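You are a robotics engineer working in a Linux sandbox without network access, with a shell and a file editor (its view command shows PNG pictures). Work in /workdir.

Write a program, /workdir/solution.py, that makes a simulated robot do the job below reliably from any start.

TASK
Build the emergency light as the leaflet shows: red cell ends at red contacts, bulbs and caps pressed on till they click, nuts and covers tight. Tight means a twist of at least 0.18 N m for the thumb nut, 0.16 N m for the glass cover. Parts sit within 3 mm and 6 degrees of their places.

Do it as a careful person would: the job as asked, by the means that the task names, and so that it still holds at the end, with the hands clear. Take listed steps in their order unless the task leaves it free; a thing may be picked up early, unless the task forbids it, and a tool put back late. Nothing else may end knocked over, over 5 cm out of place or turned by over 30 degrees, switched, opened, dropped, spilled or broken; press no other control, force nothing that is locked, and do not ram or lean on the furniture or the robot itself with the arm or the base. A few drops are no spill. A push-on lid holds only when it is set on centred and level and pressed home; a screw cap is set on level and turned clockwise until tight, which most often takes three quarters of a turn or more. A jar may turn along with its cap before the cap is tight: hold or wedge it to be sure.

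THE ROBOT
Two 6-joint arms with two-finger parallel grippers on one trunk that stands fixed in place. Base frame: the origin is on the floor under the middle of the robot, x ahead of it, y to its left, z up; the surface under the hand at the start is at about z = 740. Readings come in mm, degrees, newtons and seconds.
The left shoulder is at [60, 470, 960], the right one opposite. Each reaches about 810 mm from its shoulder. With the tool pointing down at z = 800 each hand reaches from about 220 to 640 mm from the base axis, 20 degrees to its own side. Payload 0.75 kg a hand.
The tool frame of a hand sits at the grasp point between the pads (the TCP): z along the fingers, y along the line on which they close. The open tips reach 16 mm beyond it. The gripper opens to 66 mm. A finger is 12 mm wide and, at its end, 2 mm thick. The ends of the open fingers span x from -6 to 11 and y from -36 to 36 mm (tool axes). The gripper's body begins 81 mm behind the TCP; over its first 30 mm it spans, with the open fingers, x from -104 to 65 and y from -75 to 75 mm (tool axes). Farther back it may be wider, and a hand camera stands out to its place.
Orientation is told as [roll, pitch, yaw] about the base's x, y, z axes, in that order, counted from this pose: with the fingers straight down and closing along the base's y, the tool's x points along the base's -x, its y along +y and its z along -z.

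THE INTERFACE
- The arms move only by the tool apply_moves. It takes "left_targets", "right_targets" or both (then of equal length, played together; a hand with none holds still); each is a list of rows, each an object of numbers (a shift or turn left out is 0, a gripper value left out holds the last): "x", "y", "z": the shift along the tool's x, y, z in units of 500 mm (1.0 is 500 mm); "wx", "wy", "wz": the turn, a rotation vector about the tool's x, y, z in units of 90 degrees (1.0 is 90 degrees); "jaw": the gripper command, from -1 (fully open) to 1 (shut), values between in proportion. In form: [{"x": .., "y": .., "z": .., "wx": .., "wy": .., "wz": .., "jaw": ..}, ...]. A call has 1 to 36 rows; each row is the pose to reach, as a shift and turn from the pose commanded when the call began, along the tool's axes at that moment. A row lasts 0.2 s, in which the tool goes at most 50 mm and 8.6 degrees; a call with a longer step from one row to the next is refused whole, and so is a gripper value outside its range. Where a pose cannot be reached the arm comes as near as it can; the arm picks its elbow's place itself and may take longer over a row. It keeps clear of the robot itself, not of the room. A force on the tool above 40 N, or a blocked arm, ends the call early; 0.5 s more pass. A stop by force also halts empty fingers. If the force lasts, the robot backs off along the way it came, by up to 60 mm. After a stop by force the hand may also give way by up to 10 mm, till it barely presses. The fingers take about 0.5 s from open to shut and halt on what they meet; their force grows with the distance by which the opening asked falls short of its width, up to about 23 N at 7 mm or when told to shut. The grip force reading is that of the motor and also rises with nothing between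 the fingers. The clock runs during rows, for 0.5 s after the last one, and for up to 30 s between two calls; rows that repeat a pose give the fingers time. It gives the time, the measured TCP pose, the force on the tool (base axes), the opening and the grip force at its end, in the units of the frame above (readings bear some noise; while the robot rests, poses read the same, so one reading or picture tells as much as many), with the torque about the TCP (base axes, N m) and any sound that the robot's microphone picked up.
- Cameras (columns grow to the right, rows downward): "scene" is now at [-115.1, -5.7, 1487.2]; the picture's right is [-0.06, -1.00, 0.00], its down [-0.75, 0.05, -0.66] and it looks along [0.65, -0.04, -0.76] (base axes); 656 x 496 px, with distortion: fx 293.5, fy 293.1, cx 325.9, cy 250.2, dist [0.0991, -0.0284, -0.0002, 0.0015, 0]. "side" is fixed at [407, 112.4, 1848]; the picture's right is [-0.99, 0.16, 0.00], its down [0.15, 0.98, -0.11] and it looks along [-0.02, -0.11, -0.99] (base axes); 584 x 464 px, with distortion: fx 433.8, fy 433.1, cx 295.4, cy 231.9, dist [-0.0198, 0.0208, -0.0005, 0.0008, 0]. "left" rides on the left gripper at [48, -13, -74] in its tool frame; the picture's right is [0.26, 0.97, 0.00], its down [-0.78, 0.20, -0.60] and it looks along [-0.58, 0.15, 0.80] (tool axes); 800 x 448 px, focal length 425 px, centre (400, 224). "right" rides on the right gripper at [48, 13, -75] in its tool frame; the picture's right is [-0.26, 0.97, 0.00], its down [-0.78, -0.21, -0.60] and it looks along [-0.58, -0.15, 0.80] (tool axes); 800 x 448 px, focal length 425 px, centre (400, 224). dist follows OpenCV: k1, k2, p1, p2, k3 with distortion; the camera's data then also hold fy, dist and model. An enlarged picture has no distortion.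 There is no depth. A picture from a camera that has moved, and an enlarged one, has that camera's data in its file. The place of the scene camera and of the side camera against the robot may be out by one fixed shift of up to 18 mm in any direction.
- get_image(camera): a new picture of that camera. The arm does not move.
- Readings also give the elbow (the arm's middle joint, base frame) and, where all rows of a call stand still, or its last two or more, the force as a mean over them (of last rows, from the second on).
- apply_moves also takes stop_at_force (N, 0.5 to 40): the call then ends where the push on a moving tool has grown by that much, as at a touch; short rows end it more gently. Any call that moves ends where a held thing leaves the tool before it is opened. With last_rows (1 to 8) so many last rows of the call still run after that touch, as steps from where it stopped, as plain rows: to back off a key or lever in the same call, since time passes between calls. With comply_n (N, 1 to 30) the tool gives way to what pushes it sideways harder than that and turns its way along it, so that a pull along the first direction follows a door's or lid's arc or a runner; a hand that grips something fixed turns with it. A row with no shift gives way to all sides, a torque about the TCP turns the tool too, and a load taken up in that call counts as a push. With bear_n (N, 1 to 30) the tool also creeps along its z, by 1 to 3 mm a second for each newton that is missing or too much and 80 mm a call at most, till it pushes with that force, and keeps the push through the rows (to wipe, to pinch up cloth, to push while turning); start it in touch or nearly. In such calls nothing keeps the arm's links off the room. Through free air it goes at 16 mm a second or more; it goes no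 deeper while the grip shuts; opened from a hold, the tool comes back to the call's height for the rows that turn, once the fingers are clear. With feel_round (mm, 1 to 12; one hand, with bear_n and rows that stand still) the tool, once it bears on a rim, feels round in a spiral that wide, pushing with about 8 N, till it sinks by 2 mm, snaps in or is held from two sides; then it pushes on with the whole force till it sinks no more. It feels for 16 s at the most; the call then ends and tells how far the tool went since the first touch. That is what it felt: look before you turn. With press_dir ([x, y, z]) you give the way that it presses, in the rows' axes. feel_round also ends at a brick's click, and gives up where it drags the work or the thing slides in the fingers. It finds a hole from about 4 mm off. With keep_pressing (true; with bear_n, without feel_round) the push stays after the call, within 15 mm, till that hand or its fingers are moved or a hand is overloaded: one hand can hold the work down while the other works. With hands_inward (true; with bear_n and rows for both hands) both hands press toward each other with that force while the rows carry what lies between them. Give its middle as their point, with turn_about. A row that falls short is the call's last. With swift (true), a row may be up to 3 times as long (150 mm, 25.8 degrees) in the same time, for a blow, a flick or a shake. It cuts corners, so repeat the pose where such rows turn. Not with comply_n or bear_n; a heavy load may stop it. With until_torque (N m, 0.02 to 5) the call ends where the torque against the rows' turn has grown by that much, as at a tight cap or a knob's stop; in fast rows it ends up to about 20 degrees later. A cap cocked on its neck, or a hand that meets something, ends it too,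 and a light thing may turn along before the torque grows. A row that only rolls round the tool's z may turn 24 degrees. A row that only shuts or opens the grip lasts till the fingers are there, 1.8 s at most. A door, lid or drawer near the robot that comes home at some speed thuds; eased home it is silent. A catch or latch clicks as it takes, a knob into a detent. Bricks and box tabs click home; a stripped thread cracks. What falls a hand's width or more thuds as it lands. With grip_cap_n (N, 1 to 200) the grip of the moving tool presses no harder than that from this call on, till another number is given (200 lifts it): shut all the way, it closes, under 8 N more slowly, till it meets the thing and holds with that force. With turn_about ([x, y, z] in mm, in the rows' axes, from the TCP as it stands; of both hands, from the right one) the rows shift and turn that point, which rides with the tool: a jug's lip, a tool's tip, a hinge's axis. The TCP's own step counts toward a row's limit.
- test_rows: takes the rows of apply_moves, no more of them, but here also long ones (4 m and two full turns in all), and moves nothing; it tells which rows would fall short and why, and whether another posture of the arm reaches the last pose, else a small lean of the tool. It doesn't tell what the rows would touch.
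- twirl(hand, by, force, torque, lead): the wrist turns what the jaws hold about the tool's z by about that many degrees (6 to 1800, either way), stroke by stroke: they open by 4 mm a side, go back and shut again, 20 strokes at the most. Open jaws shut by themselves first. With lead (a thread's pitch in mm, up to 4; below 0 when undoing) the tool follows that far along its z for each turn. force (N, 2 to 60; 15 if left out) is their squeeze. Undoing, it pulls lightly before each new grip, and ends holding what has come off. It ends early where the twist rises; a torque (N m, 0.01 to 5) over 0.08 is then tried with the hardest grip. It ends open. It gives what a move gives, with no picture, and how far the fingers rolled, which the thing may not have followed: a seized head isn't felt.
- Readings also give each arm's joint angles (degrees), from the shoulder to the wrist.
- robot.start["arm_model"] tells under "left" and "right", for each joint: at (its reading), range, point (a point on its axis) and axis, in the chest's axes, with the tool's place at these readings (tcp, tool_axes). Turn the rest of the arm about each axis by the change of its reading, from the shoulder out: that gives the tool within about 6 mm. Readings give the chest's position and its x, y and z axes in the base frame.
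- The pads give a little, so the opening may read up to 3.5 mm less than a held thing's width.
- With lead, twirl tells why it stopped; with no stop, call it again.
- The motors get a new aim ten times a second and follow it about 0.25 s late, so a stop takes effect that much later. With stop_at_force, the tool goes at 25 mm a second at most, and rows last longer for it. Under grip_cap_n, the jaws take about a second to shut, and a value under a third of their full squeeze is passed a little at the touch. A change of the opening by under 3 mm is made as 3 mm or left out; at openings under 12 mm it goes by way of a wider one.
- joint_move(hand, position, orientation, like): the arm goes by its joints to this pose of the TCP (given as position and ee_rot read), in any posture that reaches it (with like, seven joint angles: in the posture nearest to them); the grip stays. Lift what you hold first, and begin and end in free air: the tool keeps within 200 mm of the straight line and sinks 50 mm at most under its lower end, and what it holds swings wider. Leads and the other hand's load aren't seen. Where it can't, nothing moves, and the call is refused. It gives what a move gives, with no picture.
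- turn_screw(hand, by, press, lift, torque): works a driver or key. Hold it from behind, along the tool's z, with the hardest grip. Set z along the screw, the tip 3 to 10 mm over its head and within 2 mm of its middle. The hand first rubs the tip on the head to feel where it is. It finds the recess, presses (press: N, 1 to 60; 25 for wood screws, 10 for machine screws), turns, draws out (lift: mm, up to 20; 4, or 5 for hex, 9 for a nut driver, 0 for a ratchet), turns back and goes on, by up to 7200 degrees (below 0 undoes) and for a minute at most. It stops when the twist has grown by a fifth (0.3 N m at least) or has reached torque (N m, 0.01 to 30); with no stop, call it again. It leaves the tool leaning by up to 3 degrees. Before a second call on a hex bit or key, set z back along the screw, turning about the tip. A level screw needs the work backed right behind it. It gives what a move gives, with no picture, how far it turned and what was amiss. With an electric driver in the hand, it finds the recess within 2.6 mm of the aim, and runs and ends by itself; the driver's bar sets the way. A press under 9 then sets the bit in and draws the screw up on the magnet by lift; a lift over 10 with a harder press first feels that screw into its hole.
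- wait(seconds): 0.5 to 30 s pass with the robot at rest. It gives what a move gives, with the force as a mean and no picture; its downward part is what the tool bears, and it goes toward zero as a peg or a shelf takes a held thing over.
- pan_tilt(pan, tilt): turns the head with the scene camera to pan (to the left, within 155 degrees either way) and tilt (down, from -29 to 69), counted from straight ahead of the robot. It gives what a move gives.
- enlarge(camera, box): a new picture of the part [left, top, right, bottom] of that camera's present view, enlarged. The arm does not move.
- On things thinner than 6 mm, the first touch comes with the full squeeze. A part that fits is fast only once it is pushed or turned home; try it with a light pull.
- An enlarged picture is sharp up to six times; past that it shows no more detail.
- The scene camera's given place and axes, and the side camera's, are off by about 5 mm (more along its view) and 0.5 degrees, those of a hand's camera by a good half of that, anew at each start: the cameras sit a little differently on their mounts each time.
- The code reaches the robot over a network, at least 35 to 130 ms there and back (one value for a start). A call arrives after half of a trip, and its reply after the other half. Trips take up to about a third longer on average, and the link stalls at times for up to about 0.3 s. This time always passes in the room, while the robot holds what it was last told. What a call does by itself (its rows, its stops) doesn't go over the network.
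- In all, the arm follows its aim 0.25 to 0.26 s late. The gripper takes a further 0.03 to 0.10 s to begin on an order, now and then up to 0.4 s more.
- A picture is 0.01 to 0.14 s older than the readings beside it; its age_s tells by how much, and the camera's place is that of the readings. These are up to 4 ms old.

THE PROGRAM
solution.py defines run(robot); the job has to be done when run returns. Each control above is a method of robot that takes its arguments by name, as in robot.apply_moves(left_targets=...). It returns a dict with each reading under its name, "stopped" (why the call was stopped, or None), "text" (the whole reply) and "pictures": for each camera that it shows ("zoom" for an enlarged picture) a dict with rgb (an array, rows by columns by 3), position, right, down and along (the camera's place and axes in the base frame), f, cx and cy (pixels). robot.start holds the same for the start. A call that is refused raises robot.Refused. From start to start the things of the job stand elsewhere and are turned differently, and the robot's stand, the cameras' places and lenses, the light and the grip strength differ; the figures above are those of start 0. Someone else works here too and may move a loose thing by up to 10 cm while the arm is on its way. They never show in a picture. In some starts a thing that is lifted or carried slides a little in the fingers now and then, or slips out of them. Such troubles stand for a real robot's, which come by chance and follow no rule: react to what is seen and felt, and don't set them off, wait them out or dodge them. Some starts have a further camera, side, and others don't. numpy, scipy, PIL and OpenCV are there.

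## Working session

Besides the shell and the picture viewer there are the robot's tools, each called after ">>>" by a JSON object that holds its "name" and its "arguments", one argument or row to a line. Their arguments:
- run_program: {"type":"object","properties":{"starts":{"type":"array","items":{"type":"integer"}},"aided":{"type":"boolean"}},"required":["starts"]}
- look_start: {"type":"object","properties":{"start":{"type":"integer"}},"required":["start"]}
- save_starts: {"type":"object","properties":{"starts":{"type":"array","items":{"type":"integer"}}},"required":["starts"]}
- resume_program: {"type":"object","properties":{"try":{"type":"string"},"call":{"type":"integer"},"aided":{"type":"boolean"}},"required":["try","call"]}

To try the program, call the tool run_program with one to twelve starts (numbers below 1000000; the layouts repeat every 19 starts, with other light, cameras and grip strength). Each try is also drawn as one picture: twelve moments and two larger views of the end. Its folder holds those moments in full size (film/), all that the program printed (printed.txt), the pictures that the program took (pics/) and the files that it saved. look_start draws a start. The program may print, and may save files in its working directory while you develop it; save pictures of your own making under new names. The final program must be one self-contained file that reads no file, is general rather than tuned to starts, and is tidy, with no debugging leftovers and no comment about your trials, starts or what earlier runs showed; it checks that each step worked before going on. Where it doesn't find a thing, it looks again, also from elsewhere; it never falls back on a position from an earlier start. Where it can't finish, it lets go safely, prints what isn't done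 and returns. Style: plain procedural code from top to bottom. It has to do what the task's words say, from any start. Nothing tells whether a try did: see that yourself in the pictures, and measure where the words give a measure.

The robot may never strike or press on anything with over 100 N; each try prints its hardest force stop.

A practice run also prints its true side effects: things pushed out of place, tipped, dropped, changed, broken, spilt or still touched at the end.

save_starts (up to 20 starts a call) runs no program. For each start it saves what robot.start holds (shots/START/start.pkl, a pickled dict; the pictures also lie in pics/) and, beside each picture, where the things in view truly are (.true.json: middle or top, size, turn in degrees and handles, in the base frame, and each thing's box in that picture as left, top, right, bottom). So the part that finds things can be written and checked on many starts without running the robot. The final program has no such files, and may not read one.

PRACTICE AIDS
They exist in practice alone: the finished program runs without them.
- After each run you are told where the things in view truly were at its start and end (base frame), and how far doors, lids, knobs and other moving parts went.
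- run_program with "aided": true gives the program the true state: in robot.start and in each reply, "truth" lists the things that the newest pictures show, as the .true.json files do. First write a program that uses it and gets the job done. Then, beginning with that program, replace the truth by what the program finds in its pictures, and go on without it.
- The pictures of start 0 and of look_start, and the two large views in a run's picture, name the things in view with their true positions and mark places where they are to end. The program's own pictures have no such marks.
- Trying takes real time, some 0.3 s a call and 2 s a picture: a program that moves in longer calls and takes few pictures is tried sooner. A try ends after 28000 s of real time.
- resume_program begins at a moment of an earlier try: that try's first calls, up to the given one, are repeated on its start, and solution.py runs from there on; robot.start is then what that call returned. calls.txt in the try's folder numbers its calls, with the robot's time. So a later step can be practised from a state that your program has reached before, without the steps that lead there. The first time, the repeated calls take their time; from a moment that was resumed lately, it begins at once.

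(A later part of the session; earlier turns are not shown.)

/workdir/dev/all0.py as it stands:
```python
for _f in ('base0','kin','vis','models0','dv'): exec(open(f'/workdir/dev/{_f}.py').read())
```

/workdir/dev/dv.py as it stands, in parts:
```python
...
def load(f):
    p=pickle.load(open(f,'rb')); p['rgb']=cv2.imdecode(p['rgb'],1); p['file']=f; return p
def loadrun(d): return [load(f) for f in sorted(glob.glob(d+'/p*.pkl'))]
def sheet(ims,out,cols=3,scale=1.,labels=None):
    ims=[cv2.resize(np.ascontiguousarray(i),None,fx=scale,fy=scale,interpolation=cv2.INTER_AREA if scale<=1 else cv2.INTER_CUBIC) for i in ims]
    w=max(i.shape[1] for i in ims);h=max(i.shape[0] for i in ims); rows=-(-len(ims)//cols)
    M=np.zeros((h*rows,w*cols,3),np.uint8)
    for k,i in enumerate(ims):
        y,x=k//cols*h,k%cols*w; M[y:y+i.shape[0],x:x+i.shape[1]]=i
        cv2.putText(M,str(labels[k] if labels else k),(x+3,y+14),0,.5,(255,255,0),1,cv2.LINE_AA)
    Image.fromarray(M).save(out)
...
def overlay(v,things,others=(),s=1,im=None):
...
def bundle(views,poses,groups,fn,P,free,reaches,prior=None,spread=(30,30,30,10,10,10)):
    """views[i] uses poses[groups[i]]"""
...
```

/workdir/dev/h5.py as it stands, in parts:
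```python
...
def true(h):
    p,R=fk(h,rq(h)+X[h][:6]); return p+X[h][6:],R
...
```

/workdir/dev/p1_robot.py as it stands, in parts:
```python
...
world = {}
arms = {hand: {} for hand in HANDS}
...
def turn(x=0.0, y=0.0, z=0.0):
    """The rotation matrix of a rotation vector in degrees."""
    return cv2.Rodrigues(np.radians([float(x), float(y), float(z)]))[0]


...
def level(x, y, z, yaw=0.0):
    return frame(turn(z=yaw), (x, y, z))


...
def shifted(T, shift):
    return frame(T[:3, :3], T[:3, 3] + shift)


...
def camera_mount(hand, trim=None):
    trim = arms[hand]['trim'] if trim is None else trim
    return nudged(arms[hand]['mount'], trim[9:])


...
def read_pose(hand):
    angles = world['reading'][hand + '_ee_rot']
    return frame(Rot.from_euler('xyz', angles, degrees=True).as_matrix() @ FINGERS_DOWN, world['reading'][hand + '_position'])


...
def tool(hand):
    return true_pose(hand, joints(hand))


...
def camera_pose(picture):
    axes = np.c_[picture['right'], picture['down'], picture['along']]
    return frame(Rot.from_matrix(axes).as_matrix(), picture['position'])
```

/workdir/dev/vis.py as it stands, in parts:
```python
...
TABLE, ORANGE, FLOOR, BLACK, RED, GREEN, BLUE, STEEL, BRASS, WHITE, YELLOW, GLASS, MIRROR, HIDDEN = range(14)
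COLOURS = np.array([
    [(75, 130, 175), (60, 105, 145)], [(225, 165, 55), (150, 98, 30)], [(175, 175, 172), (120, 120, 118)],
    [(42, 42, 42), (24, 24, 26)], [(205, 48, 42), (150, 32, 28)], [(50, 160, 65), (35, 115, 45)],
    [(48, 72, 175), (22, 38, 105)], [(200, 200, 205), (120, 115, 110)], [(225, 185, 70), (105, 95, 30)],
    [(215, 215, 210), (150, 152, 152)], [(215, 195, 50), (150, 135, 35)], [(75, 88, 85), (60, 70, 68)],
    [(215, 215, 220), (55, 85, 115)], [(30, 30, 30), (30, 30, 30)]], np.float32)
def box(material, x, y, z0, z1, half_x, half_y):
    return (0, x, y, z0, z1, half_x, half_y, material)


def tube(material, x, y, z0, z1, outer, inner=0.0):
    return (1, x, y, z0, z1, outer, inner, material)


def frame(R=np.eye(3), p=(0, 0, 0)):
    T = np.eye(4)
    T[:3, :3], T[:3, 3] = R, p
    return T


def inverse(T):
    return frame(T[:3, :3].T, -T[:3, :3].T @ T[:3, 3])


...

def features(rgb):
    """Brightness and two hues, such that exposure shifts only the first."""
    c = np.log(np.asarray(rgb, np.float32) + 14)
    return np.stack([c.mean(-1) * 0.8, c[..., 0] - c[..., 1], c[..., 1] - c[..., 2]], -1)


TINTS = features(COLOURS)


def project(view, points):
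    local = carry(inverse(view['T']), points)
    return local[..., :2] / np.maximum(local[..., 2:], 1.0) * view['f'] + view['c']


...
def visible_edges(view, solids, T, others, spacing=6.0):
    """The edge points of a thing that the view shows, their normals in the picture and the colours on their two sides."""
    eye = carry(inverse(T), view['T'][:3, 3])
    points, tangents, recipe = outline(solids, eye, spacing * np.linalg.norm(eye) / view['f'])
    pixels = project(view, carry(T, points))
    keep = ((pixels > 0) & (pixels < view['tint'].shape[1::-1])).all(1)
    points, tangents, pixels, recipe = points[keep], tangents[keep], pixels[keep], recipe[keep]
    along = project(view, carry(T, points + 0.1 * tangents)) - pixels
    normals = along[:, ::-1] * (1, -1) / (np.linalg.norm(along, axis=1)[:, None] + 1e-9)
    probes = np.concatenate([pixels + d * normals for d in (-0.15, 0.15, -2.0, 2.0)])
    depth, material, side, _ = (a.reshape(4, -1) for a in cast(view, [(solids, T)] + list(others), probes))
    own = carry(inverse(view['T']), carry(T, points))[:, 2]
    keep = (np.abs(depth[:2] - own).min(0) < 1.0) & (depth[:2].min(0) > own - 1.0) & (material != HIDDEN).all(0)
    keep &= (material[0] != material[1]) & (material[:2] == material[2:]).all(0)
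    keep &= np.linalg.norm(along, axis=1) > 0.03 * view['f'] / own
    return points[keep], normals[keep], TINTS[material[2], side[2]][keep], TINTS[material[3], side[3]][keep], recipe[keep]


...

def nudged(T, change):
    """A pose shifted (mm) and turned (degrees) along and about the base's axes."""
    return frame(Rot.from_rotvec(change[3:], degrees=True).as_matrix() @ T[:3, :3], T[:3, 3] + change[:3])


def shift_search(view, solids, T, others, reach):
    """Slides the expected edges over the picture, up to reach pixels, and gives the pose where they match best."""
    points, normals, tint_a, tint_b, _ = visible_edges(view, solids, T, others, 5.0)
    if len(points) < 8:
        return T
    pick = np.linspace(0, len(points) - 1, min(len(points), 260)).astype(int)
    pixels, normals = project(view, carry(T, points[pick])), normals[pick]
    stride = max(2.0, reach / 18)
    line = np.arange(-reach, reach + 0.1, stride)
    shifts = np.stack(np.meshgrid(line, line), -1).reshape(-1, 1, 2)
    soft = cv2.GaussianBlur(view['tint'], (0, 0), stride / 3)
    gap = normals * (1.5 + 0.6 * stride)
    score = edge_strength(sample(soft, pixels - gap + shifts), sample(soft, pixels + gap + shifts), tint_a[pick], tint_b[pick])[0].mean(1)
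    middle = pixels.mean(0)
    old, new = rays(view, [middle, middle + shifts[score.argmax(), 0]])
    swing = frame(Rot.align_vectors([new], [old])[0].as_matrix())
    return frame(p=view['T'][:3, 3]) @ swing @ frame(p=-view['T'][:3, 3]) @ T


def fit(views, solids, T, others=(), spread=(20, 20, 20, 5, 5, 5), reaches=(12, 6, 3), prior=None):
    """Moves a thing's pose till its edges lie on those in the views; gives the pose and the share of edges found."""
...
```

>>> {"name": "run_program", "arguments": {
  "starts": [0,20,40,60,80,100,120,140,160,180]
}}

```text
start 0: the program ran to its end; ended at 69 s after 37 calls; force stops 0; side effects: none; picture: runs/014_start0/film.png
truly, at the start (base frame, mm): emergency light housing middle [493.0, -6.0, 770.0], turned -102.0 degrees; battery cell middle [331.0, 426.0, 749.0], turned 174.0 degrees; battery cell middle [500.0, 296.0, 754.0], turned 0.0 degrees; battery cell middle [500.0, 254.0, 754.0], turned 0.0 degrees; battery cell middle [341.0, 189.0, 749.0], turned -2.0 degrees; charger module middle [246.0, 323.0, 754.0], turned -158.0 degrees; mains terminal middle [286.0, 251.0, 749.0], turned -81.0 degrees; surge module middle [566.0, 391.0, 752.0], turned 28.0 degrees; front plate middle [280.0, -9.0, 765.0], turned -88.0 degrees; spot reflector middle [345.0, -327.0, 757.0], turned -176.0 degrees; spot reflector middle [535.0, -324.0, 757.0], turned 98.0 degrees; thumb nut middle [269.0, 176.0, 752.0], turned 88.0 degrees; spot bulb middle [363.0, -193.0, 753.0], turned -20.0 degrees; glass cover middle [487.0, -219.0, 760.0], turned -73.0 degrees; thumb nut middle [325.0, 338.0, 752.0], turned 99.0 degrees; spot bulb middle [269.0, -227.0, 753.0], turned -85.0 degrees
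truly, at the end (base frame, mm): emergency light housing middle [493.0, -6.0, 770.0], turned -102.0 degrees; battery cell middle [331.0, 426.0, 749.0], turned 174.0 degrees; battery cell middle [500.0, 296.0, 754.0], turned 0.0 degrees; battery cell middle [500.0, 254.0, 754.0], turned 0.0 degrees; battery cell middle [341.0, 189.0, 749.0], turned -2.0 degrees; charger module middle [246.0, 323.0, 754.0], turned -158.0 degrees; mains terminal middle [286.0, 251.0, 749.0], turned -81.0 degrees; surge module middle [566.0, 391.0, 752.0], turned 28.0 degrees; front plate middle [280.0, -9.0, 765.0], turned -88.0 degrees; spot reflector middle [345.0, -327.0, 757.0], turned -176.0 degrees; spot reflector middle [535.0, -324.0, 757.0], turned 98.0 degrees; thumb nut middle [269.0, 176.0, 752.0], turned 88.0 degrees; spot bulb middle [363.0, -193.0, 753.0], turned -20.0 degrees; glass cover middle [487.0, -219.0, 760.0], turned -73.0 degrees; thumb nut middle [325.0, 338.0, 752.0], turned 99.0 degrees; spot bulb middle [269.0, -227.0, 753.0], turned -85.0 degrees
[ 12.22 194.75] [538.24 382.49] [3 2]

start 20: the program ran to its end; ended at 47 s after 28 calls; force stops 0; side effects: none; picture: runs/014_start20/film.png
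truly, at the start (base frame, mm): emergency light housing middle [478.0, 46.0, 770.0], turned -89.0 degrees; battery cell middle [683.0, 334.0, 749.0], turned -18.0 degrees; battery cell middle [564.0, 333.0, 749.0], turned -71.0 degrees; battery cell middle [483.0, 309.0, 754.0], turned 3.0 degrees; battery cell middle [607.0, 246.0, 749.0], turned -139.0 degrees; charger module middle [409.0, 254.0, 754.0], turned -24.0 degrees; mains terminal middle [330.0, 414.0, 749.0], turned -162.0 degrees; surge module middle [344.0, 474.0, 752.0], turned -78.0 degrees; front plate middle [285.0, 72.0, 765.0], turned -97.0 degrees; spot reflector middle [277.0, -319.0, 757.0], turned 168.0 degrees; spot reflector middle [494.0, -348.0, 757.0], turned -72.0 degrees; thumb nut middle [321.0, 267.0, 752.0], turned -153.0 degrees; spot bulb middle [386.0, -156.0, 753.0], turned -83.0 degrees; glass cover middle [496.0, -169.0, 760.0], turned -69.0 degrees; thumb nut middle [238.0, 348.0, 752.0], turned -166.0 degrees; spot bulb middle [422.0, -253.0, 753.0], turned -129.0 degrees
truly, at the end (base frame, mm): emergency light housing middle [478.0, 46.0, 770.0], turned -89.0 degrees; battery cell middle [683.0, 334.0, 749.0], turned -18.0 degrees; battery cell middle [564.0, 333.0, 749.0], turned -71.0 degrees; battery cell middle [483.0, 309.0, 754.0], turned 3.0 degrees; battery cell middle [607.0, 246.0, 749.0], turned -139.0 degrees; charger module middle [409.0, 254.0, 754.0], turned -24.0 degrees; mains terminal middle [330.0, 414.0, 749.0], turned -162.0 degrees; surge module middle [344.0, 474.0, 752.0], turned -78.0 degrees; front plate middle [285.0, 72.0, 765.0], turned -97.0 degrees; spot reflector middle [277.0, -319.0, 757.0], turned 168.0 degrees; spot reflector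 middle [494.0, -348.0, 757.0], turned -72.0 degrees; thumb nut middle [321.0, 267.0, 752.0], turned -153.0 degrees; spot bulb middle [386.0, -156.0, 753.0], turned -83.0 degrees; glass cover middle [496.0, -169.0, 760.0], turned -69.0 degrees; thumb nut middle [238.0, 348.0, 752.0], turned -166.0 degrees; spot bulb middle [422.0, -253.0, 753.0], turned -129.0 degrees
[ 70.44 127.8 ] [494.64 292.05] [3 2]

start 40: the program ran to its end; ended at 46 s after 25 calls; force stops 0; side effects: none; picture: runs/014_start40/film.png
truly, at the start (base frame, mm): emergency light housing middle [456.0, 18.0, 770.0], turned -95.0 degrees; battery cell middle [540.0, 309.0, 749.0], turned -148.0 degrees; battery cell middle [449.0, 356.0, 754.0], turned -1.0 degrees; battery cell middle [448.0, 314.0, 754.0], turned -1.0 degrees; battery cell middle [558.0, 212.0, 749.0], turned 94.0 degrees; charger module middle [365.0, 413.0, 754.0], turned 173.0 degrees; mains terminal middle [350.0, 253.0, 749.0], turned 118.0 degrees; surge module middle [321.0, 354.0, 752.0], turned -98.0 degrees; front plate middle [245.0, 28.0, 765.0], turned -98.0 degrees; spot reflector middle [575.0, -169.0, 757.0], turned -129.0 degrees; spot reflector middle [281.0, -370.0, 757.0], turned 80.0 degrees; thumb nut middle [279.0, 228.0, 752.0], turned 68.0 degrees; spot bulb middle [388.0, -167.0, 753.0], turned -30.0 degrees; glass cover middle [402.0, -250.0, 760.0], turned 73.0 degrees; thumb nut middle [241.0, 357.0, 752.0], turned 114.0 degrees; spot bulb middle [286.0, -186.0, 753.0], turned -89.0 degrees
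truly, at the end (base frame, mm): emergency light housing middle [456.0, 18.0, 770.0], turned -95.0 degrees; battery cell middle [540.0, 309.0, 749.0], turned -148.0 degrees; battery cell middle [449.0, 356.0, 754.0], turned -1.0 degrees; battery cell middle [448.0, 314.0, 754.0], turned -1.0 degrees; battery cell middle [558.0, 212.0, 749.0], turned 94.0 degrees; charger module middle [365.0, 413.0, 754.0], turned 173.0 degrees; mains terminal middle [350.0, 253.0, 749.0], turned 118.0 degrees; surge module middle [321.0, 354.0, 752.0], turned -98.0 degrees; front plate middle [245.0, 28.0, 765.0], turned -98.0 degrees; spot reflector middle [575.0, -169.0, 757.0], turned -129.0 degrees; spot reflector middle [281.0, -370.0, 757.0], turned 80.0 degrees; thumb nut middle [279.0, 228.0, 752.0], turned 68.0 degrees; spot bulb middle [388.0, -167.0, 753.0], turned -30.0 degrees; glass cover middle [402.0, -250.0, 760.0], turned 73.0 degrees; thumb nut middle [241.0, 357.0, 752.0], turned 114.0 degrees; spot bulb middle [286.0, -186.0, 753.0], turned -89.0 degrees
[ 22.92 180.31] [586.41 368.78] [3 1]

start 60: the program ran to its end; ended at 46 s after 28 calls; force stops 0; side effects: none; picture: runs/014_start60/film.png
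truly, at the start (base frame, mm): emergency light housing middle [425.0, -50.0, 770.0], turned -90.0 degrees; battery cell middle [367.0, 320.0, 749.0], turned -97.0 degrees; battery cell middle [218.0, 149.0, 749.0], turned 12.0 degrees; battery cell middle [465.0, 244.0, 754.0], turned 2.0 degrees; battery cell middle [467.0, 202.0, 754.0], turned 2.0 degrees; charger module middle [541.0, -23.0, 754.0], turned 92.0 degrees; mains terminal middle [523.0, 19.0, 749.0], turned -78.0 degrees; surge module middle [538.0, 221.0, 752.0], turned 27.0 degrees; front plate middle [273.0, -37.0, 765.0], turned -95.0 degrees; spot reflector middle [556.0, -118.0, 757.0], turned -171.0 degrees; spot reflector middle [318.0, -410.0, 757.0], turned 74.0 degrees; thumb nut middle [321.0, 152.0, 752.0], turned 75.0 degrees; spot bulb middle [369.0, -235.0, 753.0], turned -12.0 degrees; glass cover middle [529.0, -292.0, 760.0], turned -25.0 degrees; thumb nut middle [260.0, 206.0, 752.0], turned 104.0 degrees; spot bulb middle [444.0, -269.0, 753.0], turned -88.0 degrees
truly, at the end (base frame, mm): emergency light housing middle [425.0, -50.0, 770.0], turned -90.0 degrees; battery cell middle [367.0, 320.0, 749.0], turned -97.0 degrees; battery cell middle [218.0, 149.0, 749.0], turned 12.0 degrees; battery cell middle [465.0, 244.0, 754.0], turned 2.0 degrees; battery cell middle [467.0, 202.0, 754.0], turned 2.0 degrees; charger module middle [541.0, -23.0, 754.0], turned 92.0 degrees; mains terminal middle [523.0, 19.0, 749.0], turned -78.0 degrees; surge module middle [538.0, 221.0, 752.0], turned 27.0 degrees; front plate middle [273.0, -37.0, 765.0], turned -95.0 degrees; spot reflector middle [556.0, -118.0, 757.0], turned -171.0 degrees; spot reflector middle [318.0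, -410.0, 757.0], turned 74.0 degrees; thumb nut middle [321.0, 152.0, 752.0], turned 75.0 degrees; spot bulb middle [369.0, -235.0, 753.0], turned -12.0 degrees; glass cover middle [529.0, -292.0, 760.0], turned -25.0 degrees; thumb nut middle [260.0, 206.0, 752.0], turned 104.0 degrees; spot bulb middle [444.0, -269.0, 753.0], turned -88.0 degrees
[  0.   164.35] [551.72 379.85] [3 2]

start 80: the program ran to its end; ended at 48 s after 28 calls; force stops 0; side effects: none; picture: runs/014_start80/film.png
truly, at the start (base frame, mm): emergency light housing middle [484.0, 87.0, 770.0], turned -88.0 degrees; battery cell middle [427.0, 463.0, 749.0], turned -94.0 degrees; battery cell middle [490.0, 357.0, 754.0], turned 7.0 degrees; battery cell middle [496.0, 315.0, 754.0], turned 7.0 degrees; battery cell middle [414.0, 281.0, 749.0], turned -75.0 degrees; charger module middle [532.0, 511.0, 754.0], turned 62.0 degrees; mains terminal middle [272.0, 443.0, 749.0], turned 51.0 degrees; surge module middle [349.0, 407.0, 752.0], turned -66.0 degrees; front plate middle [311.0, 109.0, 765.0], turned -93.0 degrees; spot reflector middle [472.0, -110.0, 757.0], turned -166.0 degrees; spot reflector middle [255.0, -263.0, 757.0], turned -136.0 degrees; thumb nut middle [401.0, 385.0, 752.0], turned 14.0 degrees; spot bulb middle [359.0, -74.0, 753.0], turned -134.0 degrees; glass cover middle [566.0, -127.0, 760.0], turned -69.0 degrees; thumb nut middle [330.0, 317.0, 752.0], turned -95.0 degrees; spot bulb middle [383.0, -139.0, 753.0], turned -139.0 degrees
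truly, at the end (base frame, mm): emergency light housing middle [484.0, 87.0, 770.0], turned -88.0 degrees; battery cell middle [427.0, 463.0, 749.0], turned -94.0 degrees; battery cell middle [490.0, 357.0, 754.0], turned 7.0 degrees; battery cell middle [496.0, 315.0, 754.0], turned 7.0 degrees; battery cell middle [414.0, 281.0, 749.0], turned -75.0 degrees; charger module middle [532.0, 511.0, 754.0], turned 62.0 degrees; mains terminal middle [272.0, 443.0, 749.0], turned 51.0 degrees; surge module middle [349.0, 407.0, 752.0], turned -66.0 degrees; front plate middle [311.0, 109.0, 765.0], turned -93.0 degrees; spot reflector middle [472.0, -110.0, 757.0], turned -166.0 degrees; spot reflector middle [255.0, -263.0, 757.0], turned -136.0 degrees; thumb nut middle [401.0, 385.0, 752.0], turned 14.0 degrees; spot bulb middle [359.0, -74.0, 753.0], turned -134.0 degrees; glass cover middle [566.0, -127.0, 760.0], turned -69.0 degrees; thumb nut middle [330.0, 317.0, 752.0], turned -95.0 degrees; spot bulb middle [383.0, -139.0, 753.0], turned -139.0 degrees
[121.1  125.37] [578.97 338.42] [3 2]

start 100: the program ran to its end; ended at 46 s after 28 calls; force stops 0; side effects: none; picture: runs/014_start100/film.png
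truly, at the start (base frame, mm): emergency light housing middle [416.0, 4.0, 770.0], turned -90.0 degrees; battery cell middle [576.0, 342.0, 749.0], turned 63.0 degrees; battery cell middle [463.0, 289.0, 754.0], turned 9.0 degrees; battery cell middle [470.0, 248.0, 754.0], turned 9.0 degrees; battery cell middle [539.0, 232.0, 749.0], turned -73.0 degrees; charger module middle [324.0, 207.0, 754.0], turned 161.0 degrees; mains terminal middle [386.0, 259.0, 749.0], turned -8.0 degrees; surge module middle [249.0, 299.0, 752.0], turned -29.0 degrees; front plate middle [234.0, -50.0, 765.0], turned -97.0 degrees; spot reflector middle [265.0, -336.0, 757.0], turned 53.0 degrees; spot reflector middle [493.0, -322.0, 757.0], turned -40.0 degrees; thumb nut middle [324.0, 276.0, 752.0], turned -89.0 degrees; spot bulb middle [357.0, -222.0, 753.0], turned 70.0 degrees; glass cover middle [569.0, -231.0, 760.0], turned -31.0 degrees; thumb nut middle [344.0, 355.0, 752.0], turned -160.0 degrees; spot bulb middle [338.0, -297.0, 753.0], turned 144.0 degrees
truly, at the end (base frame, mm): emergency light housing middle [416.0, 4.0, 770.0], turned -90.0 degrees; battery cell middle [576.0, 342.0, 749.0], turned 63.0 degrees; battery cell middle [463.0, 289.0, 754.0], turned 9.0 degrees; battery cell middle [470.0, 248.0, 754.0], turned 9.0 degrees; battery cell middle [539.0, 232.0, 749.0], turned -73.0 degrees; charger module middle [324.0, 207.0, 754.0], turned 161.0 degrees; mains terminal middle [386.0, 259.0, 749.0], turned -8.0 degrees; surge module middle [249.0, 299.0, 752.0], turned -29.0 degrees; front plate middle [234.0, -50.0, 765.0], turned -97.0 degrees; spot reflector middle [265.0, -336.0, 757.0], turned 53.0 degrees; spot reflector middle [493.0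, -322.0, 757.0], turned -40.0 degrees; thumb nut middle [324.0, 276.0, 752.0], turned -89.0 degrees; spot bulb middle [357.0, -222.0, 753.0], turned 70.0 degrees; glass cover middle [569.0, -231.0, 760.0], turned -31.0 degrees; thumb nut middle [344.0, 355.0, 752.0], turned -160.0 degrees; spot bulb middle [338.0, -297.0, 753.0], turned 144.0 degrees
[ 73.97 146.55] [498.1  302.63] [3 2]

start 120: the program ran to its end; ended at 47 s after 25 calls; force stops 0; side effects: none; picture: runs/014_start120/film.png
truly, at the start (base frame, mm): emergency light housing middle [516.0, 120.0, 770.0], turned -89.0 degrees; battery cell middle [560.0, 438.0, 754.0], turned -9.0 degrees; battery cell middle [741.0, 378.0, 749.0], turned -79.0 degrees; battery cell middle [547.0, 355.0, 754.0], turned -9.0 degrees; battery cell middle [631.0, 295.0, 749.0], turned 100.0 degrees; charger module middle [423.0, 375.0, 754.0], turned 22.0 degrees; mains terminal middle [301.0, 533.0, 749.0], turned -155.0 degrees; surge module middle [551.0, 573.0, 752.0], turned -119.0 degrees; front plate middle [334.0, 134.0, 765.0], turned -86.0 degrees; spot reflector middle [545.0, -233.0, 757.0], turned 93.0 degrees; spot reflector middle [438.0, -292.0, 757.0], turned 148.0 degrees; thumb nut middle [479.0, 325.0, 752.0], turned -108.0 degrees; spot bulb middle [350.0, -53.0, 753.0], turned 176.0 degrees; glass cover middle [599.0, -128.0, 760.0], turned -175.0 degrees; thumb nut middle [365.0, 388.0, 752.0], turned -111.0 degrees; spot bulb middle [466.0, -135.0, 753.0], turned 14.0 degrees
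truly, at the end (base frame, mm): emergency light housing middle [516.0, 120.0, 770.0], turned -89.0 degrees; battery cell middle [560.0, 438.0, 754.0], turned -9.0 degrees; battery cell middle [741.0, 378.0, 749.0], turned -79.0 degrees; battery cell middle [547.0, 355.0, 754.0], turned -9.0 degrees; battery cell middle [631.0, 295.0, 749.0], turned 100.0 degrees; charger module middle [423.0, 375.0, 754.0], turned 22.0 degrees; mains terminal middle [301.0, 533.0, 749.0], turned -155.0 degrees; surge module middle [551.0, 573.0, 752.0], turned -119.0 degrees; front plate middle [334.0, 134.0, 765.0], turned -86.0 degrees; spot reflector middle [545.0, -233.0, 757.0], turned 93.0 degrees; spot reflector middle [438.0, -292.0, 757.0], turned 148.0 degrees; thumb nut middle [479.0, 325.0, 752.0], turned -108.0 degrees; spot bulb middle [350.0, -53.0, 753.0], turned 176.0 degrees; glass cover middle [599.0, -128.0, 760.0], turned -175.0 degrees; thumb nut middle [365.0, 388.0, 752.0], turned -111.0 degrees; spot bulb middle [466.0, -135.0, 753.0], turned 14.0 degrees
[ 95.89 225.99] [527.23 371.79] [3 1]

start 140: the program ran to its end; ended at 46 s after 28 calls; force stops 0; side effects: none; picture: runs/014_start140/film.png
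truly, at the start (base frame, mm): emergency light housing middle [439.0, 115.0, 770.0], turned -80.0 degrees; battery cell middle [383.0, 486.0, 749.0], turned 79.0 degrees; battery cell middle [388.0, 380.0, 749.0], turned 105.0 degrees; battery cell middle [531.0, 363.0, 749.0], turned -120.0 degrees; battery cell middle [450.0, 312.0, 754.0], turned 0.0 degrees; charger module middle [314.0, 473.0, 754.0], turned 87.0 degrees; mains terminal middle [244.0, 537.0, 749.0], turned -79.0 degrees; surge module middle [232.0, 354.0, 752.0], turned 179.0 degrees; front plate middle [252.0, 98.0, 765.0], turned -88.0 degrees; spot reflector middle [481.0, -94.0, 757.0], turned -135.0 degrees; spot reflector middle [205.0, -243.0, 757.0], turned -159.0 degrees; thumb nut middle [334.0, 335.0, 752.0], turned 61.0 degrees; spot bulb middle [411.0, -80.0, 753.0], turned -157.0 degrees; glass cover middle [563.0, -142.0, 760.0], turned -80.0 degrees; thumb nut middle [282.0, 340.0, 752.0], turned -34.0 degrees; spot bulb middle [298.0, -103.0, 753.0], turned -96.0 degrees
truly, at the end (base frame, mm): emergency light housing middle [439.0, 115.0, 770.0], turned -80.0 degrees; battery cell middle [383.0, 486.0, 749.0], turned 79.0 degrees; battery cell middle [388.0, 380.0, 749.0], turned 105.0 degrees; battery cell middle [531.0, 363.0, 749.0], turned -120.0 degrees; battery cell middle [450.0, 312.0, 754.0], turned 0.0 degrees; charger module middle [314.0, 473.0, 754.0], turned 87.0 degrees; mains terminal middle [244.0, 537.0, 749.0], turned -79.0 degrees; surge module middle [232.0, 354.0, 752.0], turned 179.0 degrees; front plate middle [252.0, 98.0, 765.0], turned -88.0 degrees; spot reflector middle [481.0, -94.0, 757.0], turned -135.0 degrees; spot reflector middle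 [205.0, -243.0, 757.0], turned -159.0 degrees; thumb nut middle [334.0, 335.0, 752.0], turned 61.0 degrees; spot bulb middle [411.0, -80.0, 753.0], turned -157.0 degrees; glass cover middle [563.0, -142.0, 760.0], turned -80.0 degrees; thumb nut middle [282.0, 340.0, 752.0], turned -34.0 degrees; spot bulb middle [298.0, -103.0, 753.0], turned -96.0 degrees
[ 79.47 135.5 ] [571.75 327.94] [3 2]

start 160: the program ran to its end; ended at 48 s after 25 calls; force stops 0; side effects: none; picture: runs/014_start160/film.png
truly, at the start (base frame, mm): emergency light housing middle [464.0, -24.0, 770.0], turned -94.0 degrees; battery cell middle [510.0, 416.0, 749.0], turned -20.0 degrees; battery cell middle [580.0, 340.0, 749.0], turned -28.0 degrees; battery cell middle [637.0, 232.0, 749.0], turned 108.0 degrees; battery cell middle [428.0, 224.0, 754.0], turned 1.0 degrees; charger module middle [311.0, 425.0, 754.0], turned -29.0 degrees; mains terminal middle [519.0, 176.0, 749.0], turned 86.0 degrees; surge module middle [358.0, 220.0, 752.0], turned 65.0 degrees; front plate middle [265.0, 0.0, 765.0], turned -90.0 degrees; spot reflector middle [544.0, -260.0, 757.0], turned 77.0 degrees; spot reflector middle [372.0, -226.0, 757.0], turned -20.0 degrees; thumb nut middle [370.0, 154.0, 752.0], turned -72.0 degrees; spot bulb middle [298.0, -232.0, 753.0], turned -111.0 degrees; glass cover middle [458.0, -226.0, 760.0], turned -129.0 degrees; thumb nut middle [307.0, 242.0, 752.0], turned -130.0 degrees; spot bulb middle [332.0, -360.0, 753.0], turned -9.0 degrees
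truly, at the end (base frame, mm): emergency light housing middle [464.0, -24.0, 770.0], turned -94.0 degrees; battery cell middle [510.0, 416.0, 749.0], turned -20.0 degrees; battery cell middle [580.0, 340.0, 749.0], turned -28.0 degrees; battery cell middle [637.0, 232.0, 749.0], turned 108.0 degrees; battery cell middle [428.0, 224.0, 754.0], turned 1.0 degrees; charger module middle [311.0, 425.0, 754.0], turned -29.0 degrees; mains terminal middle [519.0, 176.0, 749.0], turned 86.0 degrees; surge module middle [358.0, 220.0, 752.0], turned 65.0 degrees; front plate middle [265.0, 0.0, 765.0], turned -90.0 degrees; spot reflector middle [544.0, -260.0, 757.0], turned 77.0 degrees; spot reflector middle [372.0, -226.0, 757.0], turned -20.0 degrees; thumb nut middle [370.0, 154.0, 752.0], turned -72.0 degrees; spot bulb middle [298.0, -232.0, 753.0], turned -111.0 degrees; glass cover middle [458.0, -226.0, 760.0], turned -129.0 degrees; thumb nut middle [307.0, 242.0, 752.0], turned -130.0 degrees; spot bulb middle [332.0, -360.0, 753.0], turned -9.0 degrees
[ 79.53 217.04] [502.72 361.16] [3 1]

start 180: the program ran to its end; ended at 49 s after 25 calls; force stops 0; side effects: none; picture: runs/014_start180/film.png
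truly, at the start (base frame, mm): emergency light housing middle [514.0, 32.0, 770.0], turned -92.0 degrees; battery cell middle [641.0, 353.0, 749.0], turned 125.0 degrees; battery cell middle [527.0, 395.0, 754.0], turned -14.0 degrees; battery cell middle [517.0, 354.0, 754.0], turned -14.0 degrees; battery cell middle [610.0, 210.0, 749.0], turned -14.0 degrees; charger module middle [409.0, 339.0, 754.0], turned 36.0 degrees; mains terminal middle [613.0, 265.0, 749.0], turned -89.0 degrees; surge module middle [492.0, 220.0, 752.0], turned 156.0 degrees; front plate middle [340.0, 30.0, 765.0], turned -99.0 degrees; spot reflector middle [533.0, -351.0, 757.0], turned 9.0 degrees; spot reflector middle [717.0, -234.0, 757.0], turned -14.0 degrees; thumb nut middle [381.0, 234.0, 752.0], turned -75.0 degrees; spot bulb middle [569.0, -174.0, 753.0], turned 99.0 degrees; glass cover middle [648.0, -115.0, 760.0], turned -107.0 degrees; thumb nut middle [289.0, 276.0, 752.0], turned -70.0 degrees; spot bulb middle [450.0, -230.0, 753.0], turned -1.0 degrees
truly, at the end (base frame, mm): emergency light housing middle [514.0, 32.0, 770.0], turned -92.0 degrees; battery cell middle [641.0, 353.0, 749.0], turned 125.0 degrees; battery cell middle [527.0, 395.0, 754.0], turned -14.0 degrees; battery cell middle [517.0, 354.0, 754.0], turned -14.0 degrees; battery cell middle [610.0, 210.0, 749.0], turned -14.0 degrees; charger module middle [409.0, 339.0, 754.0], turned 36.0 degrees; mains terminal middle [613.0, 265.0, 749.0], turned -89.0 degrees; surge module middle [492.0, 220.0, 752.0], turned 156.0 degrees; front plate middle [340.0, 30.0, 765.0], turned -99.0 degrees; spot reflector middle [533.0, -351.0, 757.0], turned 9.0 degrees; spot reflector middle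 [717.0, -234.0, 757.0], turned -14.0 degrees; thumb nut middle [381.0, 234.0, 752.0], turned -75.0 degrees; spot bulb middle [569.0, -174.0, 753.0], turned 99.0 degrees; glass cover middle [648.0, -115.0, 760.0], turned -107.0 degrees; thumb nut middle [289.0, 276.0, 752.0], turned -70.0 degrees; spot bulb middle [450.0, -230.0, 753.0], turned -1.0 degrees
[ 52.74 189.48] [525.97 348.22] [3 1]
```

```bash
cd /workdir; for d in runs/014_*; do echo $d $(stat -c %y $d/solution.py | cut -c12-19) $(stat -c %y $d/log.jsonl| cut -c12-19); done
cat > dev/t6.py <<'E'
exec(open('dev/all0.py').read())
P=loadrun('runs/014_start0')
print([(p['tag'],p['rgb'].shape,round(p['f'])) for p in P])
sheet([p['rgb'] for p in P if p['tag']=='grip'],'v/a.png',2,1.0)
E
python dev/t6.py
```

```text
runs/014_start0 23:43:13 23:43:43
runs/014_start100 23:42:59 23:43:21
runs/014_start120 23:42:42 23:43:03
runs/014_start140 23:42:59 23:43:22
runs/014_start160 23:42:42 23:43:05
runs/014_start180 23:42:42 23:43:05
runs/014_start20 23:42:59 23:43:23
runs/014_start40 23:43:13 23:43:33
runs/014_start60 23:42:42 23:43:05
runs/014_start80 23:42:58 23:43:20
[('scene', (502, 656, 3), 1173), ('scene', (502, 656, 3), 1163), ('scene', (502, 656, 3), 1078), ('scene', (502, 656, 3), 1079), ('scene', (502, 656, 3), 1118), ('scene', (502, 656, 3), 1116), ('hand', (448, 800, 3), 425), ('hand', (448, 800, 3), 425), ('hand', (448, 800, 3), 425), ('hand', (448, 800, 3), 425), ('hand', (448, 800, 3), 425), ('hand', (448, 800, 3), 425), ('hand', (448, 800, 3), 425), ('hand', (448, 800, 3), 425), ('grip', (448, 800, 3), 425), ('grip', (448, 800, 3), 425), ('grip', (448, 800, 3), 425), ('grip', (448, 800, 3), 425)]
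```

View /workdir/v/a.png

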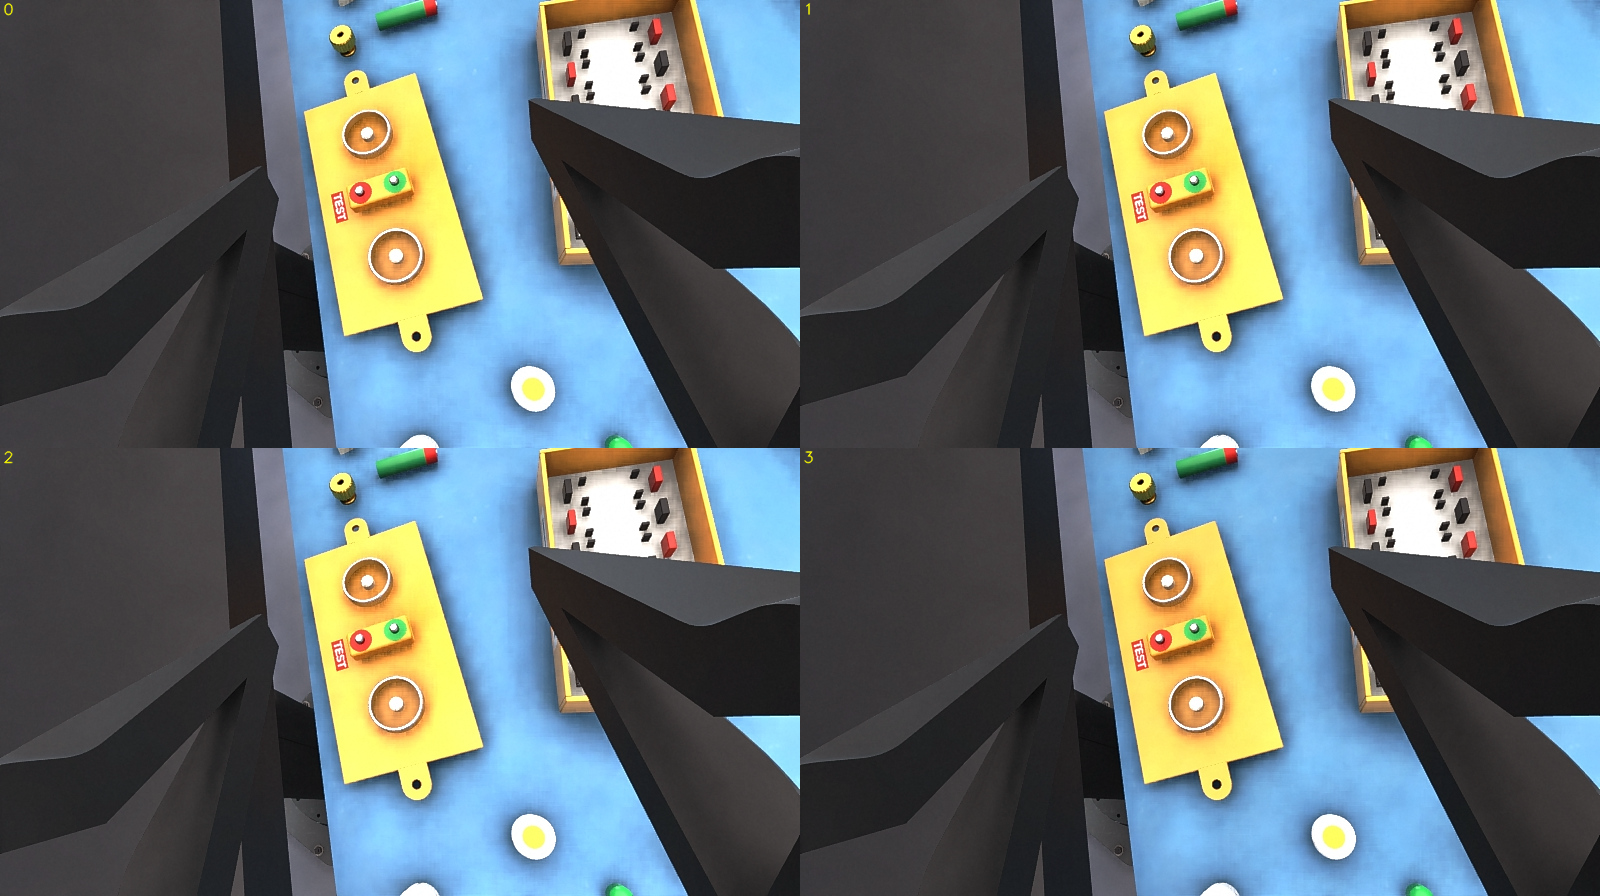

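```bash
cd /workdir && python - <<'E'
s=open('dev/vis.py').read()
a=s.index('def frame('); b=s.index('def features(')
s=s[:a]+s[b:]
a=s.index('def nudged('); b=s.index('def shift_search(')
s=s[:a]+s[b:]
s=s.replace("TINTS = features(COLOURS)\n\n\n",'''def make_view(rgb, T, f, centre, blind=()):
    """A picture with its camera, and the colours that the materials have in its light, judged by the blue table top."""
    small = rgb[::4, ::4].reshape(-1, 3).astype(float) + 1
    red, green, blue = small.T
    table = small[(blue > 70) & (blue > 1.08 * green) & (green > 1.15 * red) & (blue < 1.75 * green) & (green < 2.6 * red)]
    gain = np.ones(3)
    if len(table) > 150:
        gain = np.median(table[table[:, 1] >= np.percentile(table[:, 1], 30)], 0) / COLOURS[TABLE, 0]
        gain = gain[1] * (gain / gain[1]) ** 0.5
    return dict(T=T, f=f, c=np.array(centre, float), rgb=rgb, tint=features(rgb), gain=gain,
                tints=features(np.minimum(COLOURS * gain, 252)), blind=list(blind), margin=4)


''')
s=s.replace("TINTS[material[2], side[2]][keep], TINTS[material[3], side[3]][keep]","view['tints'][material[2], side[2]][keep], view['tints'][material[3], side[3]][keep]")
open('dev/p2_vision.py','w').write('\n\n# ---------------------------------------------------------------- fitting shapes to pictures\n\n'+s)
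E
cat > dev/all1.py <<'E'
import pickle,glob,json,os,time,sys
for _f in sorted(glob.glob('/workdir/dev/p[0-9]_*.py')): exec(compile(open(_f).read(),_f,'exec'))
exec(open('/workdir/dev/dv.py').read())
np.set_printoptions(precision=2,suppress=True,linewidth=200)
TR5={'left':np.r_[-0.22,0.07,-0.45,0.64,-0.25,-2.78,-3,-.2,-1.6,-2.4,1.9,1.2,0,0,0],'right':np.r_[0.67,0.27,0.14,-2.48,1.98,2.51,7.2,2.6,-1.8,-4.9,-1.6,-2.0,0,0,0]}
def truths(s):
    th={}
    for f in glob.glob(f'/workdir/shots/{s%19}/pics/*.true.json'):
        for t in json.load(open(f))['things']: th[(t['name'],)+tuple(t['centre'])]=t
    return list(th.values())
def oldview(p,trim):
    h=p['cam']; world['reading']=p['r']; arms[h].update(trim=trim[h],mount=inverse(read_pose(h))@camera_pose(p))
    return make_view(p['rgb'],tool(h)@camera_mount(h),p['f'],(p['cx']-.5,p['cy']-.5))
E
cat > dev/t7.py <<'E'
exec(open('dev/all1.py').read())
P=loadrun('runs/006_start5'); TH=truths(5)
def G(P): globals().update({'_'+k:v for k,v in P.items()})
def bulb(P): G(P); return np.array([tube(WHITE,0,0,0,_h0,_r0),tube(WHITE,0,0,_h0,_h,_r),tube(YELLOW,0,0,_h,_h+.1,_ry)])
def nut(P): G(P); return np.array([tube(BRASS,0,0,_h1,_h,_r,_ri),tube(BLACK,0,0,_h1,_h-.5,_ri),tube(BRASS,0,0,_h0,_h1,_rn),tube(BRASS,0,0,0,_h0,_rf)])
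def cover(P): G(P); return np.array([tube(BLACK,0,0,0,_h0,_r0),tube(BLACK,0,0,_h0,_h,_r),tube(GLASS,0,0,_h,_h+.1,_rg)])
def refl(P): G(P); return np.array([tube(TABLE,0,0,0,_h-.1,_r,_ri),tube(STEEL,0,0,_h-.1,_h,_r,_ri)])
def term(P): G(P); return np.array([box(WHITE,0,0,0,_h,_a,_b)]+[tube(BRASS,i*_px,j*_py,_h,_h+.1,_r,_ri) for i in(-1,1) for j in(-1,0,1)])
def surge(P): G(P); return np.array([box(BLUE,0,0,0,_h,_a,_b)])
def charger(P): G(P); return np.array([box(BLACK,0,0,0,_h,_a,_b)])
def cell(P): G(P); return np.array([tube(GREEN,0,0,-_L+.1,_m,_r),tube(TABLE,0,0,-_L,-_L+.1,_r),tube(RED,0,0,_m,_L,_r)])
def cap(P): G(P); return np.array([tube(GREEN,0,0,0,_h0,_r),tube(GREEN,0,0,_h0,_h0+.5*_d,_r*.87),tube(GREEN,0,0,_h0,_h0+.87*_d,_r*.5)])
jobs=[('bulb','bulb',bulb,dict(h0=9,r0=14,h=26,r=15,ry=8.3)),('nut','nut',nut,dict(h=24,h1=10,h0=3,r=12.6,ri=3.6,rn=7,rf=9)),
('cover','cover',cover,dict(h0=15,r0=27.5,h=40,r=28,rg=23)),('reflector','reflector',refl,dict(h=34,r=20.5,ri=18.7)),
('terminal','terminal',term,dict(h=18.5,a=11,b=18,px=5.2,py=11,r=3.2,ri=1.4)),('surge','surge',surge,dict(h=24,a=11,b=14)),('charger','charger',charger,dict(h=28,a=9,b=35)),('cell','cell',cell,dict(L=32.5,m=21.5,r=9))]
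ims=[]
for tag,name,fn,P0 in jobs:
    V=[oldview(p,TR5) for p in P if p['tag']==tag]; poses={}; 
    for i,v in enumerate(V):
        c=[t for t in TH if name in t['name']]; t=min(c,key=lambda t:np.linalg.norm(project(v,t['centre'])-(400,110)))
        T=level(*t['centre'][:2],740,t['yaw'])
        if name=='cell': T=T@frame(turn(y=90),(0,0,t['centre'][2]-740))
        T1=shift_search(v,fn(P0),T,[],30); T1=shifted(T,T1[:3,3]-T[:3,3]); poses[i]=fit([v],fn(P0),T1,spread=(9,9,2,.3,.3,2),reaches=(6,3))[0]
    print(name,len(V),end=' ')
    free=[k for k in P0 if k not in({'cover':['h'],'bulb':['h'],'reflector':['h','r'],'nut':['h'],'cell':['L'],'charger':['b'],'surge':['h'],'terminal':['b']}[name])]
    P1,poses=bundle(V,poses,list(range(len(V))),fn,P0,free,(4,3,2),spread=(5,5,1,.1,.1,1))
    for i in (0,2,3):
        u=project(V[i],poses[i][:3,3]).astype(int); im=overlay(V[i],[(fn(P1),poses[i])],s=1.3); x=int(np.clip(u[0]*1.3-150,0,700)); ims.append(im[0:290,x:x+300])
sheet(ims,'v/a.png',6,1.)
E
python dev/t7.py
```

```text
bulb 8 4 mad 0.440; 3 mad 0.445; 2 mad 0.357; 
h0=1.40?, r0=14.39, r=14.72, ry=8.28
nut 8 4 mad 0.727; 3 mad 0.575; 2 mad 0.479; 
h1=9.99?, h0=2.06?, r=12.29, ri=3.28, rn=7.00?, rf=9.02
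cover 8 4 mad 0.441; 3 mad 0.339; 2 mad 0.324; 
h0=8.91?, r0=28.02, r=28.13, rg=23.76
reflector 8 4 mad 0.197; 3 mad 0.177; 2 mad 0.174; 
ri=18.65
terminal 8 4 mad 0.446; 3 mad 0.413; 2 mad 0.362; 
h=18.46, a=10.91, px=5.01, py=11.02, r=3.18, ri=0.99
surge 4 4 mad 0.290; 3 mad 0.232; 2 mad 0.197; 
a=11.02, b=14.09
charger 8 4 mad 0.198; 3 mad 0.126; 2 mad 0.109; 
h=26.35, a=8.93
cell 8 4 mad 0.206; 3 mad 0.198; 2 mad 0.189; 
m=20.78, r=8.75
```

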